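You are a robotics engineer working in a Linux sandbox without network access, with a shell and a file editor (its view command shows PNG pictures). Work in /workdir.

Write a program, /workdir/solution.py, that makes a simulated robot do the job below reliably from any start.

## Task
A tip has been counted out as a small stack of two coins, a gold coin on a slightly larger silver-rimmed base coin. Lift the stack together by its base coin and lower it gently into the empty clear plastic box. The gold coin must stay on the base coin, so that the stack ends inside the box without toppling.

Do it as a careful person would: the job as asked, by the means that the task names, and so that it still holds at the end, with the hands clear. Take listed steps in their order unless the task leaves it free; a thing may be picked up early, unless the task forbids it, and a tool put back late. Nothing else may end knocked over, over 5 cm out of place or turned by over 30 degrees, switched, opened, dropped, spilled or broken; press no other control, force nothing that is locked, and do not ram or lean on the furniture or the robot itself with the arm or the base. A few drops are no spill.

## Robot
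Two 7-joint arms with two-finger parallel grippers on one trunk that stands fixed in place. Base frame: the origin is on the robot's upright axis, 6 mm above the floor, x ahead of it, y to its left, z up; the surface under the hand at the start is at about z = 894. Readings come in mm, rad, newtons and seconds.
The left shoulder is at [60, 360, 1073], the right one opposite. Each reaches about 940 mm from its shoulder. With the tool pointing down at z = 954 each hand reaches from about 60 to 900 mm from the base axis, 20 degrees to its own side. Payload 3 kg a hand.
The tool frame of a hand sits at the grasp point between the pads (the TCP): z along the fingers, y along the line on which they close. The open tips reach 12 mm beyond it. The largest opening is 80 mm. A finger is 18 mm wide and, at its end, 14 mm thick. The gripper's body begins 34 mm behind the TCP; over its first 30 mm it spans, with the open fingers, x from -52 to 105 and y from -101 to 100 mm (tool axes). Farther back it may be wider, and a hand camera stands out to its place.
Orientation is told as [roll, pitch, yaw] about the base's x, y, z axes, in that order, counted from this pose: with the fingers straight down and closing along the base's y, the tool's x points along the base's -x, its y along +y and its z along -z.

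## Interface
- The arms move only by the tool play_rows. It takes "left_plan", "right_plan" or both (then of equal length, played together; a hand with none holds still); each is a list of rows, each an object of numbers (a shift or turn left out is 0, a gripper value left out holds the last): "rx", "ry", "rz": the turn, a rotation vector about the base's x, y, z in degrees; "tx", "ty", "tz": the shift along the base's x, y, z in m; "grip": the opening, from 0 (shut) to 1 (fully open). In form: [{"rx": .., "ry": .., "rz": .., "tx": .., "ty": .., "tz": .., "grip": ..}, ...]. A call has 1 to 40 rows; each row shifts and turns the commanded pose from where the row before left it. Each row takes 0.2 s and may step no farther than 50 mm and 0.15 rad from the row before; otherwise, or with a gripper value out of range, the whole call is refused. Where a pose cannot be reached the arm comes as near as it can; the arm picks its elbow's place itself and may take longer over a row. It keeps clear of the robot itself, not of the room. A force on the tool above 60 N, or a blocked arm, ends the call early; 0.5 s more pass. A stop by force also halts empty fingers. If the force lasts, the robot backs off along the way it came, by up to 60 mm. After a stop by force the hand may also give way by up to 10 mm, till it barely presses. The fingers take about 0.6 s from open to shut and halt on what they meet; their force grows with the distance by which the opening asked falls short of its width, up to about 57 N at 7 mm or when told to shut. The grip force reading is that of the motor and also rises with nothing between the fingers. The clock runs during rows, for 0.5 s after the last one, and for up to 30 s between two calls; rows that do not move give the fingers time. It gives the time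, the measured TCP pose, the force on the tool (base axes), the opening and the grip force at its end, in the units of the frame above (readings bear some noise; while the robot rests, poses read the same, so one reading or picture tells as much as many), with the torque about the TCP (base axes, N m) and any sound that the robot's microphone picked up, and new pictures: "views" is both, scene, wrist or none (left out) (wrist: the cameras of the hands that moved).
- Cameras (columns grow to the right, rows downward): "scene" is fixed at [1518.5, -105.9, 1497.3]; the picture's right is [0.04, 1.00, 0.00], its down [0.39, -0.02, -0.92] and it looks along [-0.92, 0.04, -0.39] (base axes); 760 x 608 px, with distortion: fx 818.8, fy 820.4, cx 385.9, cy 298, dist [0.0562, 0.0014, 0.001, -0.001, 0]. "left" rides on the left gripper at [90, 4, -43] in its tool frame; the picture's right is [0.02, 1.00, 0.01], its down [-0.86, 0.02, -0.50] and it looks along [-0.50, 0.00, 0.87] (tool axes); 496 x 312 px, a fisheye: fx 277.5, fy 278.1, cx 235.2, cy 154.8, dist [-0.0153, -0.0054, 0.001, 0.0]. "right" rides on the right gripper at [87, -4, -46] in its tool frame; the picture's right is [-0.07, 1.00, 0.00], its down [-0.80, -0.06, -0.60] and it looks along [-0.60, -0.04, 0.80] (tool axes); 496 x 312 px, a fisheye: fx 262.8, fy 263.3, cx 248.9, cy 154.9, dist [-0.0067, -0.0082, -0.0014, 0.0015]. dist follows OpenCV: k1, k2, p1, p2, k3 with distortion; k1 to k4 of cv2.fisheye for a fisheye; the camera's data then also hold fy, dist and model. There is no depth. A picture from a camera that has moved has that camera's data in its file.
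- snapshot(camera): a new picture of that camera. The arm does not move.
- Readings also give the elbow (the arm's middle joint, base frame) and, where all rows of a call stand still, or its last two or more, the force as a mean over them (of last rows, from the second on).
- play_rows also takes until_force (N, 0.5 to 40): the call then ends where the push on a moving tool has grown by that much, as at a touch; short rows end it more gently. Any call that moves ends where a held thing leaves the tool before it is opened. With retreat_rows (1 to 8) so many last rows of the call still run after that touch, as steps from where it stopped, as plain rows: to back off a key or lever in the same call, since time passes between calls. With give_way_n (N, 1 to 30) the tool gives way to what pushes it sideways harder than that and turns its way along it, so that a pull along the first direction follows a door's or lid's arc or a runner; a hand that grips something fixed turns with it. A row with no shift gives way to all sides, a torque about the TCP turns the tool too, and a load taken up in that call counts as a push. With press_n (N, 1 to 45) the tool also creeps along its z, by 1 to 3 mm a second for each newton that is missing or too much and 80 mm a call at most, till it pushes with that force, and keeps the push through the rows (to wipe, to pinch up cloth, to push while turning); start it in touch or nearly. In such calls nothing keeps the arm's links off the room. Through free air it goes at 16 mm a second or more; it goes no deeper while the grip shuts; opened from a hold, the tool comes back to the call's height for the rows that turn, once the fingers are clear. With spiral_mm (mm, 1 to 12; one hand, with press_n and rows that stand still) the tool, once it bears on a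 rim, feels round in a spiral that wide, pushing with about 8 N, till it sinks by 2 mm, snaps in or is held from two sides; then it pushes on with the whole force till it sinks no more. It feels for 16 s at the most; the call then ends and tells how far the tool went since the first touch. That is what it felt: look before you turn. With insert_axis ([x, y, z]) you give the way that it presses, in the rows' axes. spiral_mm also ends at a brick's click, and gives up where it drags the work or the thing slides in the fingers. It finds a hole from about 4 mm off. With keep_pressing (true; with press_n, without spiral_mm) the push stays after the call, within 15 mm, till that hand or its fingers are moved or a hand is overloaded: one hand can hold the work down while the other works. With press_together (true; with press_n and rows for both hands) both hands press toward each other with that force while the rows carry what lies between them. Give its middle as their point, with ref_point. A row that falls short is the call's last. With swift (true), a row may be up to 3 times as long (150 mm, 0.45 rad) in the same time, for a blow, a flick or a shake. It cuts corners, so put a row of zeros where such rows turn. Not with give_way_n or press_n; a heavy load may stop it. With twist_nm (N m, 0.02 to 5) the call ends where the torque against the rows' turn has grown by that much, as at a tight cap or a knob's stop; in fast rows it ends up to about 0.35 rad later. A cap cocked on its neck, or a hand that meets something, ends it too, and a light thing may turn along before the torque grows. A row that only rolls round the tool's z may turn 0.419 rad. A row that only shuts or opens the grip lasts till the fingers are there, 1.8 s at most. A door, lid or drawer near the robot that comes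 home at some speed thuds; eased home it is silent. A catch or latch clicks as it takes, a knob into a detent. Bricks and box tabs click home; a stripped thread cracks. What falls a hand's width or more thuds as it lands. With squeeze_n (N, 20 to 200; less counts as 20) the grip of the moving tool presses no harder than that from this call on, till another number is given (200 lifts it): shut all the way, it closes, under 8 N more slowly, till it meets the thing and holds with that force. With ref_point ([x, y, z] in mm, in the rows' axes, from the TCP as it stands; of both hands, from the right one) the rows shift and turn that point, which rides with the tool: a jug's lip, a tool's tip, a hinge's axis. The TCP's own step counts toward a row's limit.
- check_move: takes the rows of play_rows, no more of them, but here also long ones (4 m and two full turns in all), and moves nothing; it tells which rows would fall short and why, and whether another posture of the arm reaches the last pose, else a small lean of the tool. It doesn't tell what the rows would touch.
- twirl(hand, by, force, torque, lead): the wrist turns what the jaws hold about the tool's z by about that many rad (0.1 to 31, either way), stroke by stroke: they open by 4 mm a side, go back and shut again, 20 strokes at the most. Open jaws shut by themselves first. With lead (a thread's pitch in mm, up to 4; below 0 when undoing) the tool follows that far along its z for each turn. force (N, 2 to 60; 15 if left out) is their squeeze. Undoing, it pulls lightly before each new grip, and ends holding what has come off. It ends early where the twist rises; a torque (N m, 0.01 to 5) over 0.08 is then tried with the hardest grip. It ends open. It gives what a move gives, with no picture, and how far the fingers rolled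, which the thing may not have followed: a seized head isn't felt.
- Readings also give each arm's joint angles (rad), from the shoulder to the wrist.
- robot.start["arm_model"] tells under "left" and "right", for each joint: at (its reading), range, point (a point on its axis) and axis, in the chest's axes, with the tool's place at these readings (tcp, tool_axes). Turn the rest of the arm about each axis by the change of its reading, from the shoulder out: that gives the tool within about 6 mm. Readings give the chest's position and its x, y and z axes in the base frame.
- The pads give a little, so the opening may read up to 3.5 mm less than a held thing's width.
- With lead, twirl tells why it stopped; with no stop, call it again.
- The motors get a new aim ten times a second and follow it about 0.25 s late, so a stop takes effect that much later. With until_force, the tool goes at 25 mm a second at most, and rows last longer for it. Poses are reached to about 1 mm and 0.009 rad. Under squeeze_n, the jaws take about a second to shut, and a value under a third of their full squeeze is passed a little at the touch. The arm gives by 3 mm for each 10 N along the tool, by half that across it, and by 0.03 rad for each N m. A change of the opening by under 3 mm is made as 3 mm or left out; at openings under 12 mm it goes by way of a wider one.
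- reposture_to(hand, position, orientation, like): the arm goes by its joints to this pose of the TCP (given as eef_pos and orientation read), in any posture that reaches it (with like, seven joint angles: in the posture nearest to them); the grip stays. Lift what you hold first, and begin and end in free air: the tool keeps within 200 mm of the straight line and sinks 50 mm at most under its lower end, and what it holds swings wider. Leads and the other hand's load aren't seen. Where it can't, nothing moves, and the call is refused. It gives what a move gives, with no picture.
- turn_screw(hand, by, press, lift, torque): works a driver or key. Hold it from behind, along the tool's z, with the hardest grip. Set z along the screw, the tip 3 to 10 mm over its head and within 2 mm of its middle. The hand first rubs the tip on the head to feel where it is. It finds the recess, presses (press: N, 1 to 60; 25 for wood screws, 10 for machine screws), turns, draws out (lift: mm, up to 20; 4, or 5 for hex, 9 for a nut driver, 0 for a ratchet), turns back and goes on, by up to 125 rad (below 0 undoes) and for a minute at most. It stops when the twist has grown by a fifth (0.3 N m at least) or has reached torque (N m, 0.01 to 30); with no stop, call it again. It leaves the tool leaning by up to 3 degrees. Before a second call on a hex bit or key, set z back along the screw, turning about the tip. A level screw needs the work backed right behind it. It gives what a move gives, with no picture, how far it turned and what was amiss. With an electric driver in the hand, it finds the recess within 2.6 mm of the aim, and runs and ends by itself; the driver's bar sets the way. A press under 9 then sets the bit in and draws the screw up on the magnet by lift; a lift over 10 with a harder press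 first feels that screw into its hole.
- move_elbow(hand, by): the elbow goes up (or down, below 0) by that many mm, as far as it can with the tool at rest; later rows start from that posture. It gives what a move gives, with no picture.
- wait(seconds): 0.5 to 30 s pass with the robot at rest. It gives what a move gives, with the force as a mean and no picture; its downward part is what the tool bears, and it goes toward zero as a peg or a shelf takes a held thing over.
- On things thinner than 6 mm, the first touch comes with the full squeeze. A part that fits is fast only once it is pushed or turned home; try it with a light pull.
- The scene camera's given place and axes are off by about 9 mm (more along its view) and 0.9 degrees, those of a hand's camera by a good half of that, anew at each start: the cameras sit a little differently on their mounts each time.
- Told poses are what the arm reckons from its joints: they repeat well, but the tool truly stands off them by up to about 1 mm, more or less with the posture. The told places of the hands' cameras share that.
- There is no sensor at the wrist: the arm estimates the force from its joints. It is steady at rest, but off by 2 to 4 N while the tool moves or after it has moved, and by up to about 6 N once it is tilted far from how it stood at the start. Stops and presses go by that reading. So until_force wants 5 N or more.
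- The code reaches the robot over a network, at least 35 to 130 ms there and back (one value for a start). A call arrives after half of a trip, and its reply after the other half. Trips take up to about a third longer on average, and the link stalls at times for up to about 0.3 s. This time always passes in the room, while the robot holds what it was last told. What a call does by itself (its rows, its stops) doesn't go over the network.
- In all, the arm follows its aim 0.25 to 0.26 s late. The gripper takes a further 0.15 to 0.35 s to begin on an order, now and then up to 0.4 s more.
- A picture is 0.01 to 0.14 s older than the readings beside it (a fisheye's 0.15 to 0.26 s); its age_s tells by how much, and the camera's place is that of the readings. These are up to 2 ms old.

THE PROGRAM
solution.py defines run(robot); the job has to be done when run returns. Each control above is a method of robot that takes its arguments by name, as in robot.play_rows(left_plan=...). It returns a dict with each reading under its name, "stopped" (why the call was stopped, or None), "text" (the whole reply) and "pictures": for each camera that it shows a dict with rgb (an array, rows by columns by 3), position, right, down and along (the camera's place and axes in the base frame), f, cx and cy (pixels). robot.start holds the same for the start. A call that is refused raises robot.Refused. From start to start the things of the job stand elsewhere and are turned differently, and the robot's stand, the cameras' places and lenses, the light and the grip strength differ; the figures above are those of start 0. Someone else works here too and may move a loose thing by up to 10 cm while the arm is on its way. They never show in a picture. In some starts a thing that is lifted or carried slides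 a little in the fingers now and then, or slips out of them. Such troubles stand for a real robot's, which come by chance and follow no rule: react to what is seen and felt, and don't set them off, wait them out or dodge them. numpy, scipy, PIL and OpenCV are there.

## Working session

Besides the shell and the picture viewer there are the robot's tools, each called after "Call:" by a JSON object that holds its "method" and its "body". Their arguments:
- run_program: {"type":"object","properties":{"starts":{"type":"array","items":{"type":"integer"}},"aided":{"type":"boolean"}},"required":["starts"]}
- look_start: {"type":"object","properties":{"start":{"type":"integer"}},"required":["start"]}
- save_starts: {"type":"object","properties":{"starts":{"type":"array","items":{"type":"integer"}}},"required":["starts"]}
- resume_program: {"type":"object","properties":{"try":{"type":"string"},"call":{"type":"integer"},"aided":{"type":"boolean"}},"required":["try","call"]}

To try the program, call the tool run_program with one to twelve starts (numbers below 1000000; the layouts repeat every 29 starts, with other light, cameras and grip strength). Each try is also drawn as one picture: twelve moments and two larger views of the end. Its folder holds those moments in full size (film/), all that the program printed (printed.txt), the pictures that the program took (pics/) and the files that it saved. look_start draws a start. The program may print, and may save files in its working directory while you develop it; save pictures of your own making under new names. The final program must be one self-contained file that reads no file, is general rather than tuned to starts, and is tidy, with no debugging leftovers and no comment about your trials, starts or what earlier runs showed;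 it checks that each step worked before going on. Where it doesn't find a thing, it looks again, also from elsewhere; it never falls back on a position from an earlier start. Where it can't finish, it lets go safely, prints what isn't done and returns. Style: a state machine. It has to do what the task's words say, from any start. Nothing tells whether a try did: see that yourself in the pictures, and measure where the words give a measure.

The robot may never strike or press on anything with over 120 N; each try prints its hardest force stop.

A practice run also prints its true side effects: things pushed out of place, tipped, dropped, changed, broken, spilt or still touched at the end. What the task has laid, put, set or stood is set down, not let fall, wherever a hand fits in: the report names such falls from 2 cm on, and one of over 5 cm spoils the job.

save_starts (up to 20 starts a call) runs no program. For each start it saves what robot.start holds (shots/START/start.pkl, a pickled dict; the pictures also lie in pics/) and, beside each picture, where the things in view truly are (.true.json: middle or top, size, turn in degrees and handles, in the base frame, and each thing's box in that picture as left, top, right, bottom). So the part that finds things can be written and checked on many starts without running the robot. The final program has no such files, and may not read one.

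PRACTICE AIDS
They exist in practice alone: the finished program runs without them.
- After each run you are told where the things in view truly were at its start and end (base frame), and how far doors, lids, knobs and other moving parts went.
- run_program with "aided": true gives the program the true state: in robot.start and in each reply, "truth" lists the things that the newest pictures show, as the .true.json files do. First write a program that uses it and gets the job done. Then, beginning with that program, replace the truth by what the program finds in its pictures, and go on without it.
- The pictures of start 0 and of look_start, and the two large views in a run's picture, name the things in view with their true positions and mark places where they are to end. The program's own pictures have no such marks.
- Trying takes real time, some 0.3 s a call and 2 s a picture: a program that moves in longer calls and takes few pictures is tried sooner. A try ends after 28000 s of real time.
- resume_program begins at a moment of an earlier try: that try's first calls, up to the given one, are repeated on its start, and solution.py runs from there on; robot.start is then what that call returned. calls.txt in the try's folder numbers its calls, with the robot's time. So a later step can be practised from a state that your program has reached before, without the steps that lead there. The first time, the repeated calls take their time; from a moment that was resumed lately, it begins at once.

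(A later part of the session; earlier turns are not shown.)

```bash
cd /workdir && cat src/c_box.py src/d_coin.py src/e_plan.py
```

```text
# ------------------------------------------------------- finding the clear box

@dataclass
class Box:
    xy: np.ndarray
    yaw: float              # the way that the slotted wall faces
    foot: float
    score: float = 0.0

    @property
    def rim(self):
        return self.foot + BOX_HEIGHT

    @property
    def pose(self):
        return np.r_[self.xy, self.yaw, self.foot]

    def shifted(self, shift):
        return Box(self.xy + shift, self.yaw, self.foot)

    def floor(self):
        """A grid of points over the ground that the box stands on."""
        return self.xy + turned(square_grid((0, 0), BOX_HALF + BOX_WALL / 2, 4), self.yaw)

    def distance(self, xy):
        """Distance from the outside of the walls, negative within them."""
        beyond = np.abs(turned(xy - self.xy, -self.yaw)) - (BOX_HALF + BOX_WALL / 2)
        return length(np.maximum(beyond, 0)) + np.minimum(beyond.max(-1), 0)


def box_wireframe():
    """Points on the cut edges of the clear walls, and the edges' directions there."""
    a, s, top, sill = BOX_HALF, SLOT_HALF, BOX_HEIGHT, SILL_HEIGHT
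    edges = [((-a, -a, top), (-a, a, top)), ((a, -a, sill), (a, a, sill))]
    for side in (-1, 1):
        y, slot = side * a, side * s
        edges += [((-a, y, top), (a, y, top)), ((a, y, top), (a, slot, top)),
                  ((a, y, sill), (a, y, top)), ((a, slot, sill), (a, slot, top))]
    points, directions = [], []
    for first, last in np.array(edges):
        span = length(last - first)
        count = int(span / (4 if first[2] == top else 9))
        points += [first + (last - first) * (n + 0.5) / count for n in range(count)]
        directions += [(last - first) / span] * count
    return np.array(points), np.array(directions)


WIRE_POINTS, WIRE_DIRECTIONS = box_wireframe()


def wire_strengths(view, poses):
    """How well each wireframe point lies on a line in the view, for rows of (x, y, yaw, foot)."""
    def pixels(points):
        xy = turned(points[None, :, :2], poses[:, 2:3]) + poses[:, None, :2]
        return view.project(at_height(xy, points[:, 2] + poses[:, 3:4]))

    here = pixels(WIRE_POINTS)
    return view.line_strength(here, pixels(WIRE_POINTS + WIRE_DIRECTIONS) - here)


def box_scores(views, poses):
    return np.mean([wire_strengths(view, poses).mean(1) for view in views], 0)


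def shows_box(view, box):
    """Whether the view has lines where this box has its edges, both lengthwise and crosswise."""
    strengths = wire_strengths(view, box.pose[None])[0]
    weaker = min(strengths[np.abs(WIRE_DIRECTIONS[:, axis]) > 0.5].mean() for axis in (0, 1))
    return strengths.mean() > 0.2 and weaker > 0.1


def refine_box(views, box, step=2.0, free_height=False):
    """Climb to the best wireframe pose near the given one."""
    pose = box.pose
    near = np.arange(-2, 3)
    moves = lattice(near, near, near / 50, [-2, 0, 2] if free_height else [0]).reshape(-1, 4)
    sight = at_height(box.xy, box.rim) - views[0].pose()[0]
    moves[:, :2] += moves[:, 3:] * sight[:2] / min(sight[2], -50)
    while step > 0.4:
        scores = box_scores(views, pose + moves * step)
        pose = pose + moves[scores.argmax()] * step
        step *= 0.6
    return Box(pose[:2], pose[2], pose[3], scores.max())


def rim_candidates(view, centre, half, rim, count):
    """Places and turns at which four lines at the rim's height make up the box's square."""
    step, turns = 1.5, 22
    grid = square_grid(centre, half + 66, step)
    pixels = view.project(at_height(grid, rim))
    down, across = np.gradient(pixels, axis=(0, 1))
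    size = 2 * int(66 / step) + 1
    sides = []
    for angle in np.arange(2 * turns) * np.pi / (2 * turns):
        strength = view.line_strength(pixels, down * np.cos(angle) + across * np.sin(angle))
        kernel = np.zeros((size, size), np.float32)
        line = np.linspace(-BOX_HALF, BOX_HALF, 120)[:, None] * heading(angle) / step
        np.add.at(kernel, tuple(np.round(line + size // 2).astype(int).T), 1 / 120)
        lines = cv2.filter2D(strength.astype(np.float32), -1, kernel)
        lines = np.sqrt(np.maximum(cv2.dilate(lines, np.ones((3, 3))), 0) + 0.06)
        offset = np.round(heading(angle + np.pi / 2) * BOX_HALF / step).astype(int)
        sides.append(np.roll(lines, offset, (0, 1)) * np.roll(lines, -offset, (0, 1)))
    squares = np.array(sides[:turns]) * np.array(sides[turns:])
    best = squares.max(0) * (np.abs(grid - centre).max(-1) <= half)
    return [(grid[cell], squares[:, cell[0], cell[1]].argmax() * np.pi / (2 * turns))
            for cell in peaks(best, 9, count)]


def find_boxes(view, centre, half, foot, free_height=False, count=8):
    """What might be the box within `half` of `centre`, the likeliest first."""
    boxes = []
    near = np.arange(-2, 3)
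    turns = np.add.outer(np.arange(4) * np.pi / 2, [-0.025, 0, 0.025]).ravel()
    moves = lattice(1.5 * near, 1.5 * near, turns, [0]).reshape(-1, 4)
    for xy, yaw in rim_candidates(view, centre, half, foot + BOX_HEIGHT, count):
        poses = np.r_[xy, yaw, foot] + moves
        x, y, yaw, _ = poses[box_scores([view], poses).argmax()]
        boxes.append(refine_box([view], Box(np.array([x, y]), yaw, foot), free_height=free_height))
    return sorted(boxes, key=lambda box: -box.score)


# --------------------------------------------------------- finding the coins

@dataclass
class Disc:
    """A round yellow patch: the gold coin, or the middle of the base coin."""
    view: View
    place: np.ndarray
    pixel: np.ndarray
    radius: float
    roundness: float        # the share of the outline that lies on the circle
    level: float            # the yellowness at the outline
    glare: bool

    @property
    def xy(self):
        return self.place[:2]


@dataclass
class Coin:
    """A coin's top, as worked out from several sightings."""
    place: np.ndarray
    sightings: list

    @property
    def xy(self):
        return self.place[:2]

    def outlines(self):
        """The sightings measured anew, at the coin's place and with the corrected camera."""
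        discs = [measure_disc(disc.view, self.xy, self.place[2]) for disc in self.sightings]
        return [disc for disc in discs if disc]

    def has_radius(self, radius):
        radii = [disc.radius for disc in self.outlines()]
        return bool(radii) and -1.9 < np.median(radii) - radius < 1.0

    def base_offset(self):
        """From this gold coin to the base coin, if that shows under or beside it; else None."""
        offsets = [core_offset(disc) for disc in self.outlines()]
        shown = [offset for offset in offsets if offset is not None]
        return np.median(shown, 0) if 2 * len(shown) > len(offsets) else None


def fit_circle(points, tolerance):
    """Centre, radius and share of points of the circle that most of an outline lies on."""
    def through(chosen):
        a, b, c = np.linalg.lstsq(at_height(2 * chosen, 1.0), (chosen ** 2).sum(1), rcond=None)[0]
        return np.array([a, b]), np.sqrt(max(c + a * a + b * b, 0))

    def near(centre, radius):
        return np.abs(length(points - centre) - radius) < tolerance

    count = len(points)
    triples = [(n + gap * np.arange(3)) % count
               for gap in (count // 3, count // 5) for n in range(0, count, 2)]
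    inliers = max((near(*through(points[triple])) for triple in triples), key=np.sum)
    centre, radius = through(points[inliers])
    return centre, radius, near(centre, radius).mean()


def measure_disc(view, xy, z):
    """The round yellow patch about this place, or None."""
    origin = view.pose()[0]
    slant = (xy - origin[:2]) / (origin[2] - z)
    pixel_size = length(at_height(xy, z) - origin) / view.picture["f"]
    spokes = heading(np.arange(48) * np.pi / 24)
    radii = np.arange(0, 22, 0.2)
    for _ in range(3):
        pixels = view.project(at_height(xy + spokes[:, None] * radii[:, None], z))
        if not view.shows(pixels[:, radii < GOLD_RADIUS], 1).all():
            return None
        brightness, yellow, _ = np.moveaxis(view.sample(view.tones, pixels), -1, 0)
        inside, around = yellow[:, radii < 8], np.median(yellow[:, radii > 17])
        contrast = np.median(inside) - around
        if contrast < 0.12:
            return None
        level = around + contrast / 2
        beyond = (yellow < level) & (radii > 6)
        beyond[:, -1] = True
        reach = radii[beyond.argmax(1)] - np.abs(spokes @ slant) * GOLD_THICK / 2
        shift, radius, roundness = fit_circle(spokes * reach[:, None], 0.4 + 0.4 * pixel_size)
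        if not 7 < radius < 15.5:
            return None
        xy = xy + shift
    shade = np.percentile(view.tones[..., 0], 75) - np.median(brightness[:, radii > 17])
    if roundness < 0.5 or shade > 1.0:
        return None
    glare = np.percentile(yellow[:, radii < radius - 2.5], 3) < around + 0.6 * contrast
    place = at_height(xy, z)
    return Disc(view, place, view.project(place), radius, roundness, level, glare)


def disc_kernel(radius, size, offset=(0, 0)):
    return (length(lattice(*[np.arange(-size, size + 1)] * 2) - offset) <= radius).astype(np.float32)


def find_discs(view, centre, half, z):
    """The coin-sized yellow discs within `half` of `centre`, the roundest first."""
    step = 1.5
    grid = square_grid(centre, half + 20, step)
    pixels = view.project(at_height(grid, z))
    yellow = view.sample(view.tones, pixels)[..., 1]
    kernel = disc_kernel(8 / step, 6)
    soft = blurred(yellow, 1.5)
    ring = [np.roll(soft, np.round(spoke * 18 / step).astype(int), (0, 1))
            for spoke in heading(np.arange(12) * np.pi / 6)]
    score = cv2.filter2D(yellow, -1, kernel / kernel.sum()) - np.sort(ring, 0)[-4] - 0.1
    score *= view.shows(pixels) & (np.abs(grid - centre).max(-1) <= half)
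    discs = []
    for cell in peaks(score, 9, 25):
        disc = measure_disc(view, grid[cell], z)
        if disc and all(length(disc.xy - other.xy) > 8 for other in discs):
            discs.append(disc)
    return sorted(discs, key=lambda disc: -disc.roundness)


def core_offset(gold):
    """From the gold disc to a base coin's yellow middle that shows near it, or None."""
    step = 0.5
    offsets = square_grid((0, 0), 56, step)
    pixels = gold.view.project(gold.place + at_height(offsets, 0.0))
    yellow = gold.view.sample(gold.view.tones, pixels)[..., 1]
    votes = np.where(yellow > gold.level, 1.0, -1.0) * (length(offsets) > gold.radius + 1.5)
    area = cv2.filter2D(votes, -1, disc_kernel(CORE_RADIUS / step, 20)) * step ** 2
    area *= length(offsets) < 45
    return offsets[np.unravel_index(area.argmax(), area.shape)] if area.max() > 12 else None


def triangulate(discs, z, z_spread, mount, mount_spread):
    """The coin's place, the camera's mount error and the worst misfit among the sightings."""
    sizes = [length(d.place - d.view.pose()[0]) / d.view.picture["f"] for d in discs]

    def misfits(guess):
        return np.array([(disc.view.project(guess[:3], guess[3:]) - disc.pixel) * size
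                         for disc, size in zip(discs, sizes)])

    def residuals(guess):
        priors = np.r_[(guess[2] - z) / z_spread, (guess[3:] - mount) / mount_spread]
        return np.r_[misfits(guess).ravel() / 0.4, priors]

    fit = least_squares(residuals, np.r_[discs[-1].place, mount], x_scale="jac").x
    return fit[:3], fit[3:], length(misfits(fit)).max()


# ---------------------------------------------------- choosing the hand's turn

YAWS = np.radians(np.arange(-170, 171, 2.0))


def body_gap(points, xy, yaw):
    """The level distance of points from the body of a hand that stands at xy."""
    local = turned(points - xy, -yaw)
    return np.min([length(np.maximum(np.abs(local - middle) - half, 0))
                   for middle, half in BODY_PARTS], 0)


def crowding(views, xy, z):
    """For each of YAWS, the area (cm^2) of what may stand in the body's way at this height."""
    step = 5.0
    grid = square_grid(xy, 140, step)
    taken = grid[clutter(views, at_height(grid, z))]
    overlap = np.maximum(1 - body_gap(taken, xy, YAWS[:, None]) / 10, 0)
    return overlap.sum(1) * (step / 10) ** 2


def box_gaps(box, xy):
    """For each of YAWS, the gap between the box and the body of a hand beside it."""
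    floor = box.floor()
    walls = np.vstack([floor[0], floor[-1], floor[:, 0], floor[:, -1]])
    return body_gap(walls, xy, YAWS[:, None]).min(1)


def finger_gaps(box, xy):
    """For each of YAWS, the gap between the box's walls and the fingers inside it."""
    corners = xy + turned(FINGER_CORNERS, YAWS[:, None])
    return -box.distance(corners).max(1) - BOX_WALL
```

```bash
cd /workdir && cat src/f_hand.py
```

```text
# --------------------------------------------------------------------- the arms

class Slipped(Exception):
    """A coin has left the fingers."""


class Blocked(Exception):
    """The hand did not get where it was sent."""


class Load(Enum):
    NOTHING = auto()
    GOLD = auto()
    STACK = auto()


class Hand:
    """One arm, with its tool pointing straight down, and its camera."""

    MOUNT_SPREAD = np.array([6, 6, 6, 0.012, 0.012, 0.012])
    PAUSE = [{"tx": 0.0}] * 2

    def __init__(self, robot, side):
        self.robot, self.side, self.reply = robot, side, robot.start
        self.shoulder = SHOULDERS[side]
        self.load = Load.NOTHING
        self.mount = np.zeros(6)        # shared by all views of this camera
        self.calibrated = False

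    def reading(self, name):
        return np.array(self.reply[f"{self.side}_{name}"], float)

    @property
    def xy(self):
        return self.reading("eef_pos")[:2]

    @property
    def z(self):
        return self.reading("eef_pos")[2]

    @property
    def yaw(self):
        return self.reading("orientation")[2]

    def spare_reach(self, xy, z):
        """How much farther than this place the arm reaches."""
        arm, wrist_out, wrist_up = 706, 88, 210
        reach = np.sqrt(arm ** 2 - (z + wrist_up - self.shoulder[2]) ** 2) + wrist_out
        return reach - length(xy - self.shoulder[:2])

    def within_reach(self, xy, z):
        outward = (xy - self.shoulder[:2]) / length(xy - self.shoulder[:2])
        return xy + outward * min(self.spare_reach(xy, z) - 15, 0)

    def can_turn(self, xy, yaw):
        """Whether the last joint has the range for this turn at this place."""
        model = self.robot.start["arm_model"][self.side]
        low, high = model["range"][-1]
        joint = np.sign(model["axis"][-1][2]) * (yaw - bearing(xy - self.shoulder[:2]))
        return (low + 0.2 < joint) & (joint < high - 0.2)

    def felt_load(self):
        """What the opening says is between the shut fingers."""
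        radius = (self.reading("grip_width") + PAD_GIVE) / 2
        if self.reading("grip_force") < 5 or not GOLD_RADIUS - 1 < radius < BASE_RADIUS + 1:
            return Load.NOTHING
        return Load.STACK if radius > (GOLD_RADIUS + BASE_RADIUS) / 2 else Load.GOLD

    def play(self, rows, **options):
        for first in range(0, len(rows), 40):
            plan = {f"{self.side}_plan": rows[first:first + 40]}
            self.reply = self.robot.play_rows(**plan, **options)
            if self.load not in (Load.NOTHING, self.felt_load()):
                self.load = self.felt_load()
                raise Slipped
            if self.reply["stopped"]:
                return

    def rows_through(self, legs):
        """Rows for straight legs (xy, z, yaw, mm a row); quick legs start and end softly."""
        rows, here = [], np.r_[self.xy, self.z, self.yaw]
        for xy, z, yaw, step in legs:
            change, here = np.r_[xy, z, yaw] - here, np.r_[xy, z, yaw]
            count = int(max(length(change[:3]) / step, abs(change[3]) / 0.14)) + 1
            shares = np.ones(count) if step <= 5 else np.r_[0.2, 0.6, np.ones(count - 1), 0.6, 0.2]
            whole = np.r_[change[:3] / 1000, np.degrees(change[3])]
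            rows += [dict(zip(("tx", "ty", "tz", "rz"), (whole * share).tolist()))
                     for share in shares / shares.sum()]
        lean = np.degrees(turned(self.reading("orientation")[:2], self.yaw))
        rows[0]["rx"], rows[0]["ry"] = (-lean).tolist()
        return rows

    def move(self, xy, z, yaw, above=0.0, step=None, views="none"):
        """Move through free air, first straight up if the hand is lower than `above`."""
        step = step or (40 if self.load is Load.NOTHING else 28)
        rise = [(self.xy, above, self.yaw, min(step, 28))] if self.z < above - 3 else []
        self.play(self.rows_through(rise + [(xy, z, yaw, step)]) + self.PAUSE, views=views)
        if length(at_height(xy, z) - self.reading("eef_pos")) > 6 or abs(yaw - self.yaw) > 0.06:
            raise Blocked

    def sink_to(self, xy, z):
        """Go down through what should be free air. A real obstacle stops a second try too."""
        for step in (5, 2):
            self.play(self.rows_through([(xy, z, self.yaw, step)]), until_force=6)
            if not self.reply["stopped"]:
                return
        raise Blocked

    def touch_down(self, xy, z, doubt):
        """Go over xy, then down, creeping at last, to a touch that is due within `doubt` of z."""
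        for highest in (z + doubt - 1, z + doubt + 5):
            heights = (self.z, min(self.z, z + doubt), z - doubt - 5)
            legs = [(xy, height, self.yaw, step) for height, step in zip(heights, (5, 5, 1))]
            self.play(self.rows_through(legs), until_force=5)
            if not self.reply["stopped"]:
                break
            if self.z < highest:
                return
        raise Blocked

    def look(self):
        if self.reply is self.robot.start or not self.reply.get("pictures"):
            self.play(self.PAUSE, views="wrist")
        return View(self.reply["pictures"][self.side], self.mount)

    def shut(self, force):
        self.play([{"grip": 0.0}] + self.PAUSE, squeeze_n=force)
        self.load = self.felt_load()

    def open(self, width):
        self.load = Load.NOTHING
        self.play(self.PAUSE + [{"grip": width / 80}] + self.PAUSE, squeeze_n=LIGHT_GRIP)

    def park(self):
        place = self.shoulder + (320, self.shoulder[1] / 3, 180)
        self.move(place[:2], place[2], 0.0)

    def locate(self, sightings, z, z_spread=8.0):
        """The coin that these sightings agree on, or None. Corrects the camera's mount."""
        prior = self.mount if self.calibrated else np.zeros(6)
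        spread = self.MOUNT_SPREAD * (0.03 if self.calibrated else 1)
        place, mount, misfit = triangulate(sightings, z, z_spread, prior, spread)
        if misfit > 1.5 or abs(place[2] - z) > 25 or length(mount / self.MOUNT_SPREAD) > 5:
            return None
        self.mount[:] = mount
        return Coin(place, sightings)
```

```bash
cd /workdir && cat src/g_job.py; cat lg.py pv.py
```

```text
# ------------------------------------------------------------ the state machine

class State(Enum):
    SURVEY = auto()
    DECIDE = auto()
    FIND_GOLD = auto()
    FIND_BOX = auto()
    APPROACH = auto()
    GRIP = auto()
    CARRY = auto()
    LOWER = auto()
    RELEASE = auto()
    FINISH = auto()
    # for when something has slipped or been moved
    AFTER_SLIP = auto()
    AFTER_BLOCK = auto()
    GLANCE_FOR_BASE = auto()
    FIND_BASE = auto()
    RESTACK = auto()
    PUT_BACK = auto()
    HAND_OVER = auto()
    MAKE_ROOM = auto()
    RETURN_BOX = auto()
    GIVE_UP = auto()
    END = auto()


class Job:
    """Each state is the method of its name, which returns the next state."""

    MAX_VISITS = 20
    SEARCH_SPOTS = [np.array([x, y], float) for x in (680, 540) for y in (0, 220, -220)]
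    COIN_LOOKS = ((0.7, 190), (-0.7, 135), (0.8, 135), (0.0, 135), (1.3, 150), (-1.3, 150),
                  (0.35, 170), (-0.35, 170))        # the hand's turn and height

    def __init__(self, robot):
        self.robot = robot
        self.hands = [Hand(robot, side) for side in SHOULDERS]
        self.hand = None
        self.counter = ROUGH_COUNTER_Z
        self.views = deque(maxlen=10)       # the latest views from above
        self.gold = self.base = self.box = None
        self.coin_hints, self.box_hints = [], []
        self.aim = None                     # where the fingers go down next
        self.pick_up = None                 # the hand's place and turn at its last grip
        self.tried_yaws = []                # since the last grip that found a coin
        self.apart = False                  # the gold coin is not on the base coin
        self.base_last_seen = None
        self.shaken = False                 # the coins may lie off each other's centre
        self.cross_yaw = None               # the turn for the second of two centring grips
        self.box_rechecked = False
        self.box_slid = np.zeros(2)         # how far the hand has moved the box
        self.problem = None

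    def run(self):
        state, visits = State.SURVEY, Counter()
        while state is not State.END and visits[State.GIVE_UP] < 3:
            if visits[state] >= self.MAX_VISITS and state is not State.DECIDE:
                state = self.fail(f"the step {state.name} came up too often")
            visits[state] += 1
            try:
                state = getattr(self, state.name.lower())()
            except Slipped:
                state = State.GIVE_UP if self.problem else State.AFTER_SLIP
            except (Blocked, self.robot.Refused):
                state = State.GIVE_UP if self.problem else State.AFTER_BLOCK
        if self.problem:
            print(f"Not done: the coins are not seen stacked in the box; {self.problem}.")
        else:
            print("Done: the coins lie stacked in the box.")

    # The plain way

    def survey(self):
        """Guess from the first pictures where things are, and take the hand that reaches them."""
        pictures = self.robot.start["pictures"]
        self.views.extend(View(pictures[hand.side], hand.mount) for hand in self.hands)
        views = [*self.views, View(pictures["scene"])]
        ahead, half = np.array([600.0, 0.0]), 330
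        discs = [[(disc.xy, disc.roundness ** 4)
                  for disc in find_discs(view, ahead, half, self.counter + STACK_TOP)]
                 for view in views]
        boxes = [[(box.xy, box.score ** 3)
                  for box in find_boxes(view, ahead, half, self.counter, free_height=True)]
                 for view in views]
        self.coin_hints, self.box_hints = self.best_agreed(discs), self.best_agreed(boxes)
        self.take_hand(self.best_hand(self.coin_hints + self.box_hints or [ahead]))
        return State.DECIDE

    def decide(self):
        """Choose the next step by what the hand holds and what is known."""
        load = self.hand.load
        if load is Load.NOTHING and not self.gold:
            return State.FIND_GOLD
        if self.apart and not self.base:
            return State.GLANCE_FOR_BASE if load is Load.GOLD else State.FIND_BASE
        if not self.box:
            return State.FIND_BOX
        if load is Load.NOTHING:
            return self.decide_pick_up()
        goal = self.base if self.apart else self.box
        if self.spare_reach(self.hand, goal.xy) < 0:
            return State.HAND_OVER
        return State.CARRY if self.box.distance(goal.xy) < 0 else State.RESTACK

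    def decide_pick_up(self):
        if self.box.distance(self.gold.xy) < 0:
            return State.RETURN_BOX if length(self.box_slid) > 30 else State.FINISH
        goal = self.base if self.apart else self.box
        for places in ([self.gold.xy, goal.xy], [self.gold.xy]):
            if self.spare_reach(self.hand, places) > 0:
                return State.MAKE_ROOM if self.hemmed_in() else State.APPROACH
            if self.spare_reach(self.best_hand(places), places) > 0:
                self.take_hand(self.best_hand(places))
                return self.look_again(self.gold.xy)
        return self.fail("they are out of reach")

    def find_gold(self):
        self.gold, self.box = self.search_coin(GOLD_RADIUS), None
        if not self.gold:
            return self.fail("the gold coin can't be found")
        if self.pick_up is None:
            self.counter = self.gold.place[2] - STACK_TOP
        offset = self.gold.base_offset()
        if offset is not None:
            self.apart = length(offset) > BASE_RADIUS
            self.base = Coin(at_height(self.gold.xy + offset, self.gold.place[2] - 1), [])
        return State.DECIDE

    def find_box(self):
        """Take for the box only what shows as one from two sides."""
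        for spot in self.box_hints + self.SEARCH_SPOTS:
            first = self.look_from(spot, 200, -0.4)
            guesses = find_boxes(first, spot, 180, self.counter, free_height=True)
            for guess in [guess for guess in guesses if shows_box(first, guess)][:2]:
                views = [self.look_from(guess.xy, 170, 0.4), first]
                options = find_boxes(views[0], guess.xy, 120, guess.foot)[:2] + [guess]
                box = max((refine_box(views, option, free_height=True) for option in options),
                          key=lambda option: option.score)
                if box.score > 0.3 and all(shows_box(view, box) for view in views):
                    self.box, self.box_hints, self.counter = box, [box.xy], box.foot
                    return State.DECIDE
        return self.fail("the box can't be found")

    def approach(self):
        """Bring the open fingers down over the gold coin, checking that it is still there."""
        hand, shift, wanted_yaw = self.hand, np.zeros(2), self.cross_yaw
        if self.base and length(self.base.xy - self.gold.xy) < 55:
            offset = self.base.xy - self.gold.xy
            if self.apart:      # keep the fingers off the base coin
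                wanted_yaw = bearing(offset)
            else:               # let them push the coins into line
                shift, wanted_yaw, self.shaken = offset / 2, bearing(offset) + np.pi / 2, True
        yaw = self.yaw_beside_box(self.gold.xy, wanted_yaw)
        self.tried_yaws.append(yaw)
        self.travel(self.gold.xy + shift, TRAVEL_HEIGHT, yaw)
        hand.open(40 + 2 * length(shift))
        for height in (TRAVEL_HEIGHT - STACK_TOP, 65, 26):
            hand.sink_to(self.gold.xy + shift, self.gold.place[2] + height)
            disc = measure_disc(hand.look(), self.gold.xy, self.gold.place[2])
            if disc and length(disc.xy - self.gold.xy) > 6:
                return self.look_again(disc.xy)
            if disc and not disc.glare and disc.roundness > 0.8:
                self.gold = hand.locate(self.gold.sightings + [disc], disc.place[2]) or self.gold
        self.aim = self.gold.xy + shift
        return State.GRIP if disc else self.look_again(self.aim)

    def grip(self):
        """Shut the fingers with their tips on the surface; the opening tells what they hold."""
        hand = self.hand
        top = self.gold.place[2]
        due = top - GOLD_THICK - BASE_THICK + TIP
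        hand.touch_down(self.aim, due, doubt=12)
        self.pick_up, error = (hand.xy, hand.z, hand.yaw), hand.z - due
        hand.shut(FIRM_GRIP)
        if hand.load is Load.STACK and not hand.calibrated:
            hand.calibrated = bool(hand.locate(self.gold.sightings, top + error, z_spread=0.3))
            self.counter = self.box.foot = self.box.foot + error
        if hand.load is not Load.NOTHING:
            as_expected = self.apart == (hand.load is Load.GOLD)
            self.apart = hand.load is Load.GOLD
            self.tried_yaws, self.cross_yaw, self.box_rechecked = [], None, False
            if self.shaken and not self.apart:
                self.shaken, self.cross_yaw = False, hand.yaw + np.pi / 2
            elif as_expected:
                return State.DECIDE
        hand.open(40)
        return self.look_again(hand.xy)

    def carry(self):
        """Lift the load, take it over the box, and check that the box still stands there."""
        aim, yaw = self.way_into_box()
        self.travel(aim, CARRY_HEIGHT, yaw, views="wrist")
        view = self.hand.look()
        seen = refine_box([view], self.box, step=1.2)
        if shows_box(view, seen) and length(seen.xy - self.box.xy) < 5:
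            self.box = seen
        elif not self.box_rechecked:
            self.box, self.box_rechecked = None, True
            return self.look_again()
        if self.apart:
            self.base = self.spot_base(view, self.base.xy, 15) or self.base
        self.aim, yaw = self.way_into_box()
        if abs(yaw - self.hand.yaw) > 0.05:
            self.travel(self.aim, CARRY_HEIGHT, yaw)
        return State.LOWER

    def lower(self):
        """Go down into the box until the hand's body meets the rim."""
        self.hand.touch_down(self.aim, self.box.rim - PALM, doubt=5)
        return State.RELEASE

    def release(self):
        self.hand.open(30)
        self.apart = False
        return self.look_again(self.hand.xy)

    def finish(self):
        if self.apart:
            return self.fail("the gold coin lies in it, but not on the base coin")
        self.withdraw()
        return State.END

    # Recoveries

    def after_slip(self):
        self.shaken = True
        self.apart = self.apart or self.hand.load is Load.GOLD
        return self.look_again(self.hand.xy)

    def after_block(self):
        self.box = None
        return self.look_again()

    def glance_for_base(self):
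        """With the gold coin still in the fingers, look for the base coin along the way."""
        hand = self.hand
        here, yaw = hand.xy, np.clip(hand.yaw, -0.4, 0.4)
        self.base = self.spot_base(hand.look(), here, 150)
        for xy, turn in ((here, yaw + 0.5), ((here + self.pick_up[0]) / 2, yaw - 0.4)):
            self.base = self.base or self.spot_base(self.look_from(xy, TRAVEL_HEIGHT, turn), xy, 180)
        return State.DECIDE if self.base else State.PUT_BACK

    def find_base(self):
        """A base coin that shows nowhere may be under the gold coin after all."""
        self.base = self.search_coin(CORE_RADIUS, not_at=self.gold.xy)
        if self.base:
            self.base_last_seen = self.base.xy
        elif self.base_last_seen is None or length(self.base_last_seen - self.gold.xy) < 20:
            self.apart = False
        else:
            return self.fail("the base coin can't be found")
        return State.DECIDE

    def restack(self):
        """Lay the gold coin back on the base coin."""
        yaw = self.yaw_beside_box(self.base.xy)
        if yaw is None:
            return State.PUT_BACK
        self.travel(self.base.xy, CARRY_HEIGHT, yaw, views="wrist")
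        base = self.spot_base(self.hand.look(), self.base.xy, 15, self.base.place[2]) or self.base
        self.set_down(base.xy, base.place[2] + TIP)
        self.shaken, self.apart, self.base_last_seen = True, False, None
        return self.look_again(base.xy)

    def put_back(self):
        """Free the hand by laying its load down where it was picked up."""
        xy, z, yaw = self.pick_up
        self.travel(xy, CARRY_HEIGHT, yaw)
        self.set_down(xy, z)
        return self.look_again(xy)

    def hand_over(self):
        """Lay the load down on a bare spot that both hands reach."""
        grid = square_grid((560, 0), 150, 5)
        bare = ndimage.distance_transform_edt(
            ~clutter(self.views, at_height(grid, self.counter)), sampling=5)
        reach = [hand.spare_reach(grid, self.counter + TRAVEL_HEIGHT) for hand in self.hands]
        from_pick_up = length(grid - self.pick_up[0])
        off_pad_edge = np.maximum(40 - from_pick_up, from_pick_up - 105)
        room = np.min([bare - 40, self.box.distance(grid) - 70, off_pad_edge, *reach], 0)
        xy = grid[np.unravel_index(room.argmax(), room.shape)]
        yaw = self.yaw_beside_box(xy)
        if room.max() < 0 or yaw is None or not self.reachable(self.box.xy):
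            return self.fail("the box is out of reach")
        self.travel(xy, CARRY_HEIGHT, yaw)
        self.set_down(xy, self.counter + TIP + 3)
        return self.look_again(xy)

    def make_room(self):
        """Slide the box away from a coin that has fallen too near it for the hand."""
        box, xy = self.box, self.hemmed_in().xy
        coins = np.array([coin.xy for coin in (self.gold, self.base)
                          if coin and box.distance(coin.xy) > 0])
        kept_off = np.minimum(box.distance(coins), BASE_RADIUS + 8) - 0.5
        turn_costs = self.turn_costs(xy)

        def cost(shift):
            way = [box.shifted(shift * share) for share in (0.1, 0.3, 0.6, 1)]
            if (any((step.distance(coins) < kept_off).any() for step in way)
                    or self.spare_reach(self.hand, way[-1].xy) < 0):
                return np.inf
            ground = clutter(self.views, at_height(way[-1].floor(), box.foot)).mean()
            best_turn = np.min(turn_costs[box_gaps(way[-1], xy) > 12], initial=np.inf)
            return best_turn + length(shift) / 30 + 60 * ground

        shift = min((distance * way for distance in (25, 45, 65, 85, 110)
                     for way in heading(np.arange(24) * np.pi / 12)), key=cost)
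        if cost(shift) == np.inf:
            return self.fail("a coin lies too near the box for the hand")
        self.slide_box(shift)
        return self.look_again(self.gold.xy)

    def return_box(self):
        self.slide_box(-self.box_slid)
        return self.look_again(self.box_hints[0])

    def give_up(self):
        if self.hand.load is not Load.NOTHING:
            self.put_back()
        self.withdraw()
        return State.END

    # What is known

    def fail(self, problem):
        self.problem = problem
        return State.GIVE_UP

    def hint_at(self, xy):
        """Make this the first place to look for a coin."""
        self.coin_hints = [xy] + [old for old in self.coin_hints if length(old - xy) > 80][:1]

    def look_again(self, xy=None):
        if xy is not None:
            self.hint_at(xy)
        self.gold = self.base = None
        return State.DECIDE

    def spare_reach(self, hand, places):
        return np.min(hand.spare_reach(np.array(places), self.counter + TRAVEL_HEIGHT))

    def best_hand(self, places):
        return max(self.hands, key=lambda hand: self.spare_reach(hand, places))

    def reachable(self, xy, slack=0):
        return self.spare_reach(self.best_hand(xy), xy) > -slack

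    def best_agreed(self, finds):
        """From each view's (place, weight) pairs, a list of the place that they back the most."""
        def backing(xy):
            return sum(max((weight / (1 + (length(xy - place) / 50) ** 2) for place, weight in found),
                           default=0) for found in finds)

        places = [xy for found in finds for xy, _ in found if self.reachable(xy, slack=40)]
        return sorted(places, key=backing)[-1:]

    def hemmed_in(self):
        """A coin so close beside the box that the hand can't get down to it, or None."""
        coins = [self.gold, self.base] if self.apart else [self.gold]
        return next((coin for coin in coins if self.box.distance(coin.xy) > 0
                     and self.yaw_beside_box(coin.xy) is None), None)

    # Looking

    def look_from(self, xy, height, yaw):
        self.travel(self.hand.within_reach(xy, self.counter + height), height, yaw, views="wrist")
        self.views.append(self.hand.look())
        return self.views[-1]

    def search_coin(self, radius, not_at=None):
        """Look from one place after another for the coin with a yellow disc of this radius."""
        hinted = [(spot, yaw) for yaw in (0.0, 0.8) for spot in self.coin_hints]
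        for spot, yaw in hinted + [(spot, -0.3) for spot in self.SEARCH_SPOTS]:
            view = self.look_from(spot, SURVEY_HEIGHT, yaw)
            discs = [disc for disc in find_discs(view, spot, 220, self.counter + STACK_TOP - 2)
                     if -3 < disc.radius - radius < 1.5 and self.reachable(disc.xy, slack=40)
                     and (not_at is None or length(disc.xy - not_at) > GOLD_RADIUS)]
            discs.sort(key=lambda disc: length(disc.xy - spot) / 400 - disc.roundness)
            for disc in discs[:2]:
                coin = self.examine(disc)
                if coin and coin.has_radius(radius):
                    self.hint_at(coin.xy)
                    return coin
        return None

    def examine(self, first):
        """Look at a disc from several sides: the coin that it is, or None."""
        hand = self.hand
        needed, half = (3, 12) if hand.calibrated else (4, 35)
        sightings, place, misses = [] if first.glare else [first], first.place, 0
        for yaw, height in self.COIN_LOOKS:
            if misses > len(sightings) + 1 or not hand.can_turn(place[:2], yaw):
                continue
            discs = find_discs(self.look_from(place[:2], height, yaw), place[:2], half, place[2])
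            disc = min(discs, key=lambda disc: length(disc.place - place), default=None)
            if disc is None or disc.glare:
                misses += 1
                continue
            sightings.append(disc)
            coin = hand.locate(sightings, first.place[2])
            if coin is None or len(sightings) == needed:
                return coin
            place = coin.place
        return None

    def spot_base(self, view, xy, half, z=None):
        """The base coin as one view shows it, or None."""
        for disc in find_discs(view, xy, half, z or self.counter + STACK_TOP / 2):
            coin = Coin(disc.place, [disc])
            if disc.roundness > 0.75 and coin.has_radius(CORE_RADIUS):
                self.base_last_seen = coin.xy
                self.hint_at(coin.xy)
                return coin
        return None

    # Moving

    def take_hand(self, hand):
        if self.hand:
            self.withdraw()
        self.hand = hand
        next(other for other in self.hands if other is not hand).park()

    def travel(self, xy, height, yaw, views="none"):
        self.hand.move(xy, self.counter + height, yaw, self.counter + CARRY_HEIGHT, views=views)

    def withdraw(self):
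        xy = self.hand.within_reach(self.hand.xy, self.counter + SURVEY_HEIGHT)
        self.travel(xy, SURVEY_HEIGHT, 0.0)

    def set_down(self, xy, z):
        """Lower the load until it rests, with the TCP at about z, and let go of it."""
        self.hand.touch_down(xy, z, doubt=7)
        self.hand.open(36)

    def slide_box(self, shift):
        """Take the box by the nearest of its whole walls, and slide it over the counter."""
        hand, box = self.hand, self.box
        walls = box.xy + BOX_HALF * heading(box.yaw + np.arange(1, 4) * np.pi / 2)
        wall = max(walls, key=lambda xy: self.spare_reach(hand, xy))
        yaws = wrapped(bearing(wall - box.xy) + np.array([-0.5, 0.5]) * np.pi, 2 * np.pi)
        self.travel(wall, TRAVEL_HEIGHT, min(yaws[hand.can_turn(wall, yaws)], key=abs))
        hand.open(24)
        hand.sink_to(wall, box.rim - 8)
        hand.shut(LIGHT_GRIP)
        start = hand.xy
        try:
            hand.move(start + shift, hand.z, hand.yaw, step=6)
        finally:
            self.box, self.box_hints = None, [box.xy + hand.xy - start]
            self.box_slid += hand.xy - start
            hand.open(24)

    def turn_costs(self, xy):
        """For each of YAWS, how ill it suits a hand that goes down to the counter here."""
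        costs = np.abs(YAWS) + sum(weight * crowding(self.views, xy, self.counter + height)
                                   for height, weight in ((TIP + PALM, 0.5), (80, 0.1)))
        return np.where(self.hand.can_turn(xy, YAWS), costs, np.inf)

    def yaw_beside_box(self, xy, wanted_yaw=None):
        """The turn at which the hand best gets down to the counter here, or None."""
        gaps = box_gaps(self.box, xy)
        costs = self.turn_costs(xy) + np.where(gaps > 5, np.maximum(20 - gaps, 0) / 2, np.inf)
        for yaw in self.tried_yaws:
            costs += 3 * np.cos(YAWS - yaw) ** 2
        if wanted_yaw is not None:
            costs += 6 * np.abs(wrapped(YAWS - wanted_yaw, np.pi))
        return YAWS[costs.argmin()] if costs.min() < np.inf else None

    def way_into_box(self):
        """The place and turn for the fingers: at the box's middle, or over a base coin in it."""
        box, hand = self.box, self.hand
        for aim in np.linspace(self.base.xy if self.apart else box.xy, box.xy, 20):
            gaps = np.where(hand.can_turn(aim, YAWS), finger_gaps(box, aim), -np.inf)
            if gaps.max() > 2:
                break
        costs = (np.abs(YAWS - hand.yaw) - 4 * np.minimum(gaps, 7)
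                 + 0.1 * crowding(self.views, aim, box.rim - 10))
        return aim, YAWS[costs.argmin()]


def run(robot):
    Job(robot).run()
import pickle,sys,numpy as np
np.set_printoptions(precision=1,suppress=True,linewidth=200)
def load(d): return pickle.load(open(d+'/log.pkl','rb'))
if __name__=='__main__':
  mode=sys.argv[1]
  for d in sys.argv[2:]:
    print(d); n=0; cur=''
    for k,a,r in load(d):
        if k=='state': cur=a
        if k=='call':
            n+=1; s='left' if 'left_plan' in a else 'right'
            if mode=='all' or cur in mode.split(','):
                print('   ',n,'t%.1f'%r['t'],s[0],len(a[s+'_plan']),np.array(r[s+'_eef_pos']),np.degrees(r[s+'_orientation']),r[s+'_grip_width'],r[s+'_grip_force'],r[s+'_wrist_force'][2],'pic'*('views' in a),(r['stopped'] or '')[:50],[v for kk,v in r.items() if 'sound' in kk] or '')
        if k=='after' and a!='decide':
            print(a,n,'t%.0f'%r['t'],*[f'{q}={r[q]}' for q in('gold','base') if r[q] is not None],'box=%s %.0fdeg %.2f'%(r['box'][0][[0,1,3]],np.degrees(r['box'][0][2]),r['box'][1]) if r['box'] and a in('find_box','carry','grip') else '','yaw %.0f w %.1f'%(np.degrees(r['yaw']),r['w']))
import sys,numpy as np,cv2
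from PIL import Image
from lg import load
# pv.py out cols run:call,call ...
tiles=[]
for a in sys.argv[3:]:
    d,cs=a.split(':'); calls=[r for k,_,r in load('runs/'+d) if k=='call']
    for c in cs.split(','):
        for p in (calls[int(c)-1].get('pictures') or {}).values():
            im=np.array(p['rgb']); cv2.putText(im,d+' '+c,(4,14),0,.45,(255,0,255),1); tiles.append(im)
n=int(sys.argv[2])
while len(tiles)%n: tiles.append(tiles[0]*0)
Image.fromarray(np.vstack([np.hstack(tiles[i:i+n]) for i in range(0,len(tiles),n)])).save(sys.argv[1])
```

```bash
cd /workdir && ls runs | tail -8; ls runs/013_start105; python lg.py all runs/013_start105; cat runs/013_start105/printed.txt | head -30
```

```text
012_start3
012_start5
013_start100
013_start101
013_start102
013_start103
013_start104
013_start105
calls.txt
film
film.png
log.pkl
pics
printed.txt
solution.py
runs/013_start105
    1 t8.5 l 13 [ 379.3  479.5 1252.6] [0. 0. 0.] 80.0 0.1 0.8 pic  
survey 1 t0  yaw 0 w 80.0
    2 t12.3 r 16 [ 624.   92. 1130.] [-0.1  0.   0. ] 80.0 0.1 -0.3 pic  
    3 t15.0 r 10 [ 625.9   94.9 1090.4] [ 0.  -0.3 40.2] 80.0 0.0 1.2 pic  
    4 t18.9 r 16 [ 629.6  100.  1034.8] [  0.2   0.4 -39.9] 80.0 0.0 1.4 pic  
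    5 t22.7 r 16 [ 630.6   97.3 1034.6] [ 0.1  0.  45.4] 80.0 0.0 0.4 pic  
find_gold 5 t23 gold=[630.4  98.1 912.1]  yaw 45 w 80.0
    6 t26.3 r 14 [ 652.1  -59.9 1101.7] [ -0.3  -0.3 -22.7] 80.0 0.1 0.4 pic  
    7 t29.9 r 11 [ 651.3  -54.8 1072.1] [ 0.2  0.2 22.9] 80.0 0.1 2.1 pic  
find_box 7 t30 gold=[630.4  98.1 912.1] box=[651.7 -55.1 903.7] 198deg 0.58 yaw 23 w 80.0
    8 t33.8 r 13 [ 630.1   99.  1038.3] [ -0.2   0.  -37.7] 80.0 0.0 0.7 pic  
    9 t37.2 r 5 [ 630.2   98.9 1038.5] [ -0.2   0.  -37.7] 40.0 0.1 0.8   
    10 t38.1 r 1 [ 631.    97.5 1036.8] [  0.3   0.  -37.7] 40.0 0.0 0.7   
    11 t39.1 r 2 [ 630.9   97.5 1037. ] [  0.3   0.  -37.7] 40.0 0.0 0.8 pic  
    12 t42.2 r 12 [630.8  98.3 979.7] [ -0.1   0.  -37.7] 40.0 0.1 0.9   
    13 t43.2 r 2 [630.7  98.3 979.8] [ -0.1   0.  -37.7] 40.0 0.0 0.9 pic  
    14 t45.5 r 8 [630.9  98.6 940.4] [ -0.2   0.  -37.7] 40.0 0.0 1.3   
    15 t46.5 r 2 [630.7  98.7 940. ] [ -0.1   0.  -37.7] 40.0 0.0 -0.1 pic  
approach 15 t46 gold=[630.4  98.2 914.7]  yaw -38 w 40.0
    16 t51.4 r 33 [630.6  98.3 919.7] [ -0.1   0.  -37.7] 40.0 0.0 2.5  stopped in row 21 (right hand): the force on the t 
    17 t53.2 r 3 [630.6  98.3 919.8] [ -0.1   0.  -37.7] 24.0 36.1 2.4   
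grip 17 t53 gold=[630.4  98.2 914.7] box=[651.7 -55.1 901.3] 198deg 0.58 yaw -38 w 24.0
    18 t57.5 r 18 [ 651.6  -54.6 1013.6] [  0.3   0.  -28.5] 22.7 36.2 1.7 pic  
carry 18 t58 gold=[630.4  98.2 914.7] box=[651.7 -55.1 901.3] 198deg 0.58 yaw -29 w 22.7
after_slip 18 t58  yaw -29 w 22.7
    19 t60.1 r 10 [ 651.6  -54.9 1036.3] [-0.2  0.   6.1] 22.7 35.7 3.0 pic  
    20 t61.9 r 12 [ 643.9   -2.6 1035.7] [  0.   -0.3 -28.7] 0.0 27.5 1.1 pic stopped in row 7 (right hand): the held thing left 
glance_for_base 20 t62  yaw -29 w 0.0
after_slip 20 t62  yaw -29 w 0.0
    21 t64.4 r 9 [ 643.8   -3.  1131.6] [0.2 0.  0.3] 0.0 27.3 -0.5 pic  
    22 t66.7 r 8 [ 626.2   94.9 1131.4] [-0.1  0.2 -0.4] 0.0 27.9 0.2 pic  
    23 t69.6 r 11 [ 643.4   -2.7 1131.8] [ 0.2  0.  45.8] 0.0 27.5 0.0 pic  
    24 t71.9 r 8 [ 626.    94.4 1130.7] [-0.3 -0.1 45.8] 0.0 27.4 -0.1 pic  
    25 t75.2 r 13 [ 681.    -0.2 1131.5] [  0.3   0.  -17. ] 0.0 28.2 -0.2 pic  
    26 t78.0 r 10 [ 589.9  135.8 1131.7] [ -0.1   0.2 -17. ] 0.0 27.9 -1.5 pic  
    27 t81.2 r 13 [ 721.5  -25.3 1092. ] [-0.2 -0.3 40. ] 0.0 27.4 1.2 pic  
    28 t84.9 r 15 [ 736.2  -18.4 1035. ] [  0.2   0.2 -40.1] 0.0 28.0 2.5 pic  
    29 t88.7 r 16 [ 738.3  -24.5 1036.4] [-0.4 -0.1 45.7] 0.0 27.5 0.3 pic  
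    30 t91.6 r 11 [ 738.5  -24.  1036.1] [ 0.4 -0.1  0. ] 0.0 27.8 1.2 pic  
    31 t95.2 r 15 [ 735.6  -24.8 1051.8] [-0.2  0.  74.7] 0.0 28.3 0.6 pic  
    32 t99.3 r 17 [ 679.8 -220.3 1131.1] [  0.2  -0.1 -17.3] 0.0 27.7 0.4 pic  
    33 t102.6 r 13 [ 788.8 -228.5 1091.1] [-0.1  0.3 40.1] 0.0 27.7 0.1 pic  
    34 t106.2 r 15 [ 805.3 -226.5 1036.8] [  0.   -0.1 -40.1] 0.0 27.7 0.4 pic  
    35 t109.9 r 15 [ 540.1    0.5 1130.7] [ -0.1   0.1 -17.2] 0.0 27.7 0.4 pic  
    36 t112.6 r 10 [ 522.7  199.4 1131.1] [ -0.1   0.1 -17.2] 0.0 27.9 -0.2 pic  
    37 t116.5 r 16 [ 540.  -220.9 1131.3] [  0.3  -0.1 -17.1] 0.0 27.9 -0.3 pic  
find_gold 37 t116  yaw -17 w 0.0
    38 t118.7 r 8 [ 540.5 -221.1 1131.5] [-0.1  0.  -0.2] 0.0 27.9 1.4 pic  
give_up 38 t119  yaw -0 w 0.0
Not done: the coins are not seen stacked in the box; the gold coin can't be found.
SgbAGC[after_slip][glance_for_base][after_slip]g[give_up]
```

```bash
cd /workdir && python pv.py v/m.png 3 013_start105:18,19,20,21,22,23,25,28,30
```

```text
(no output)
```

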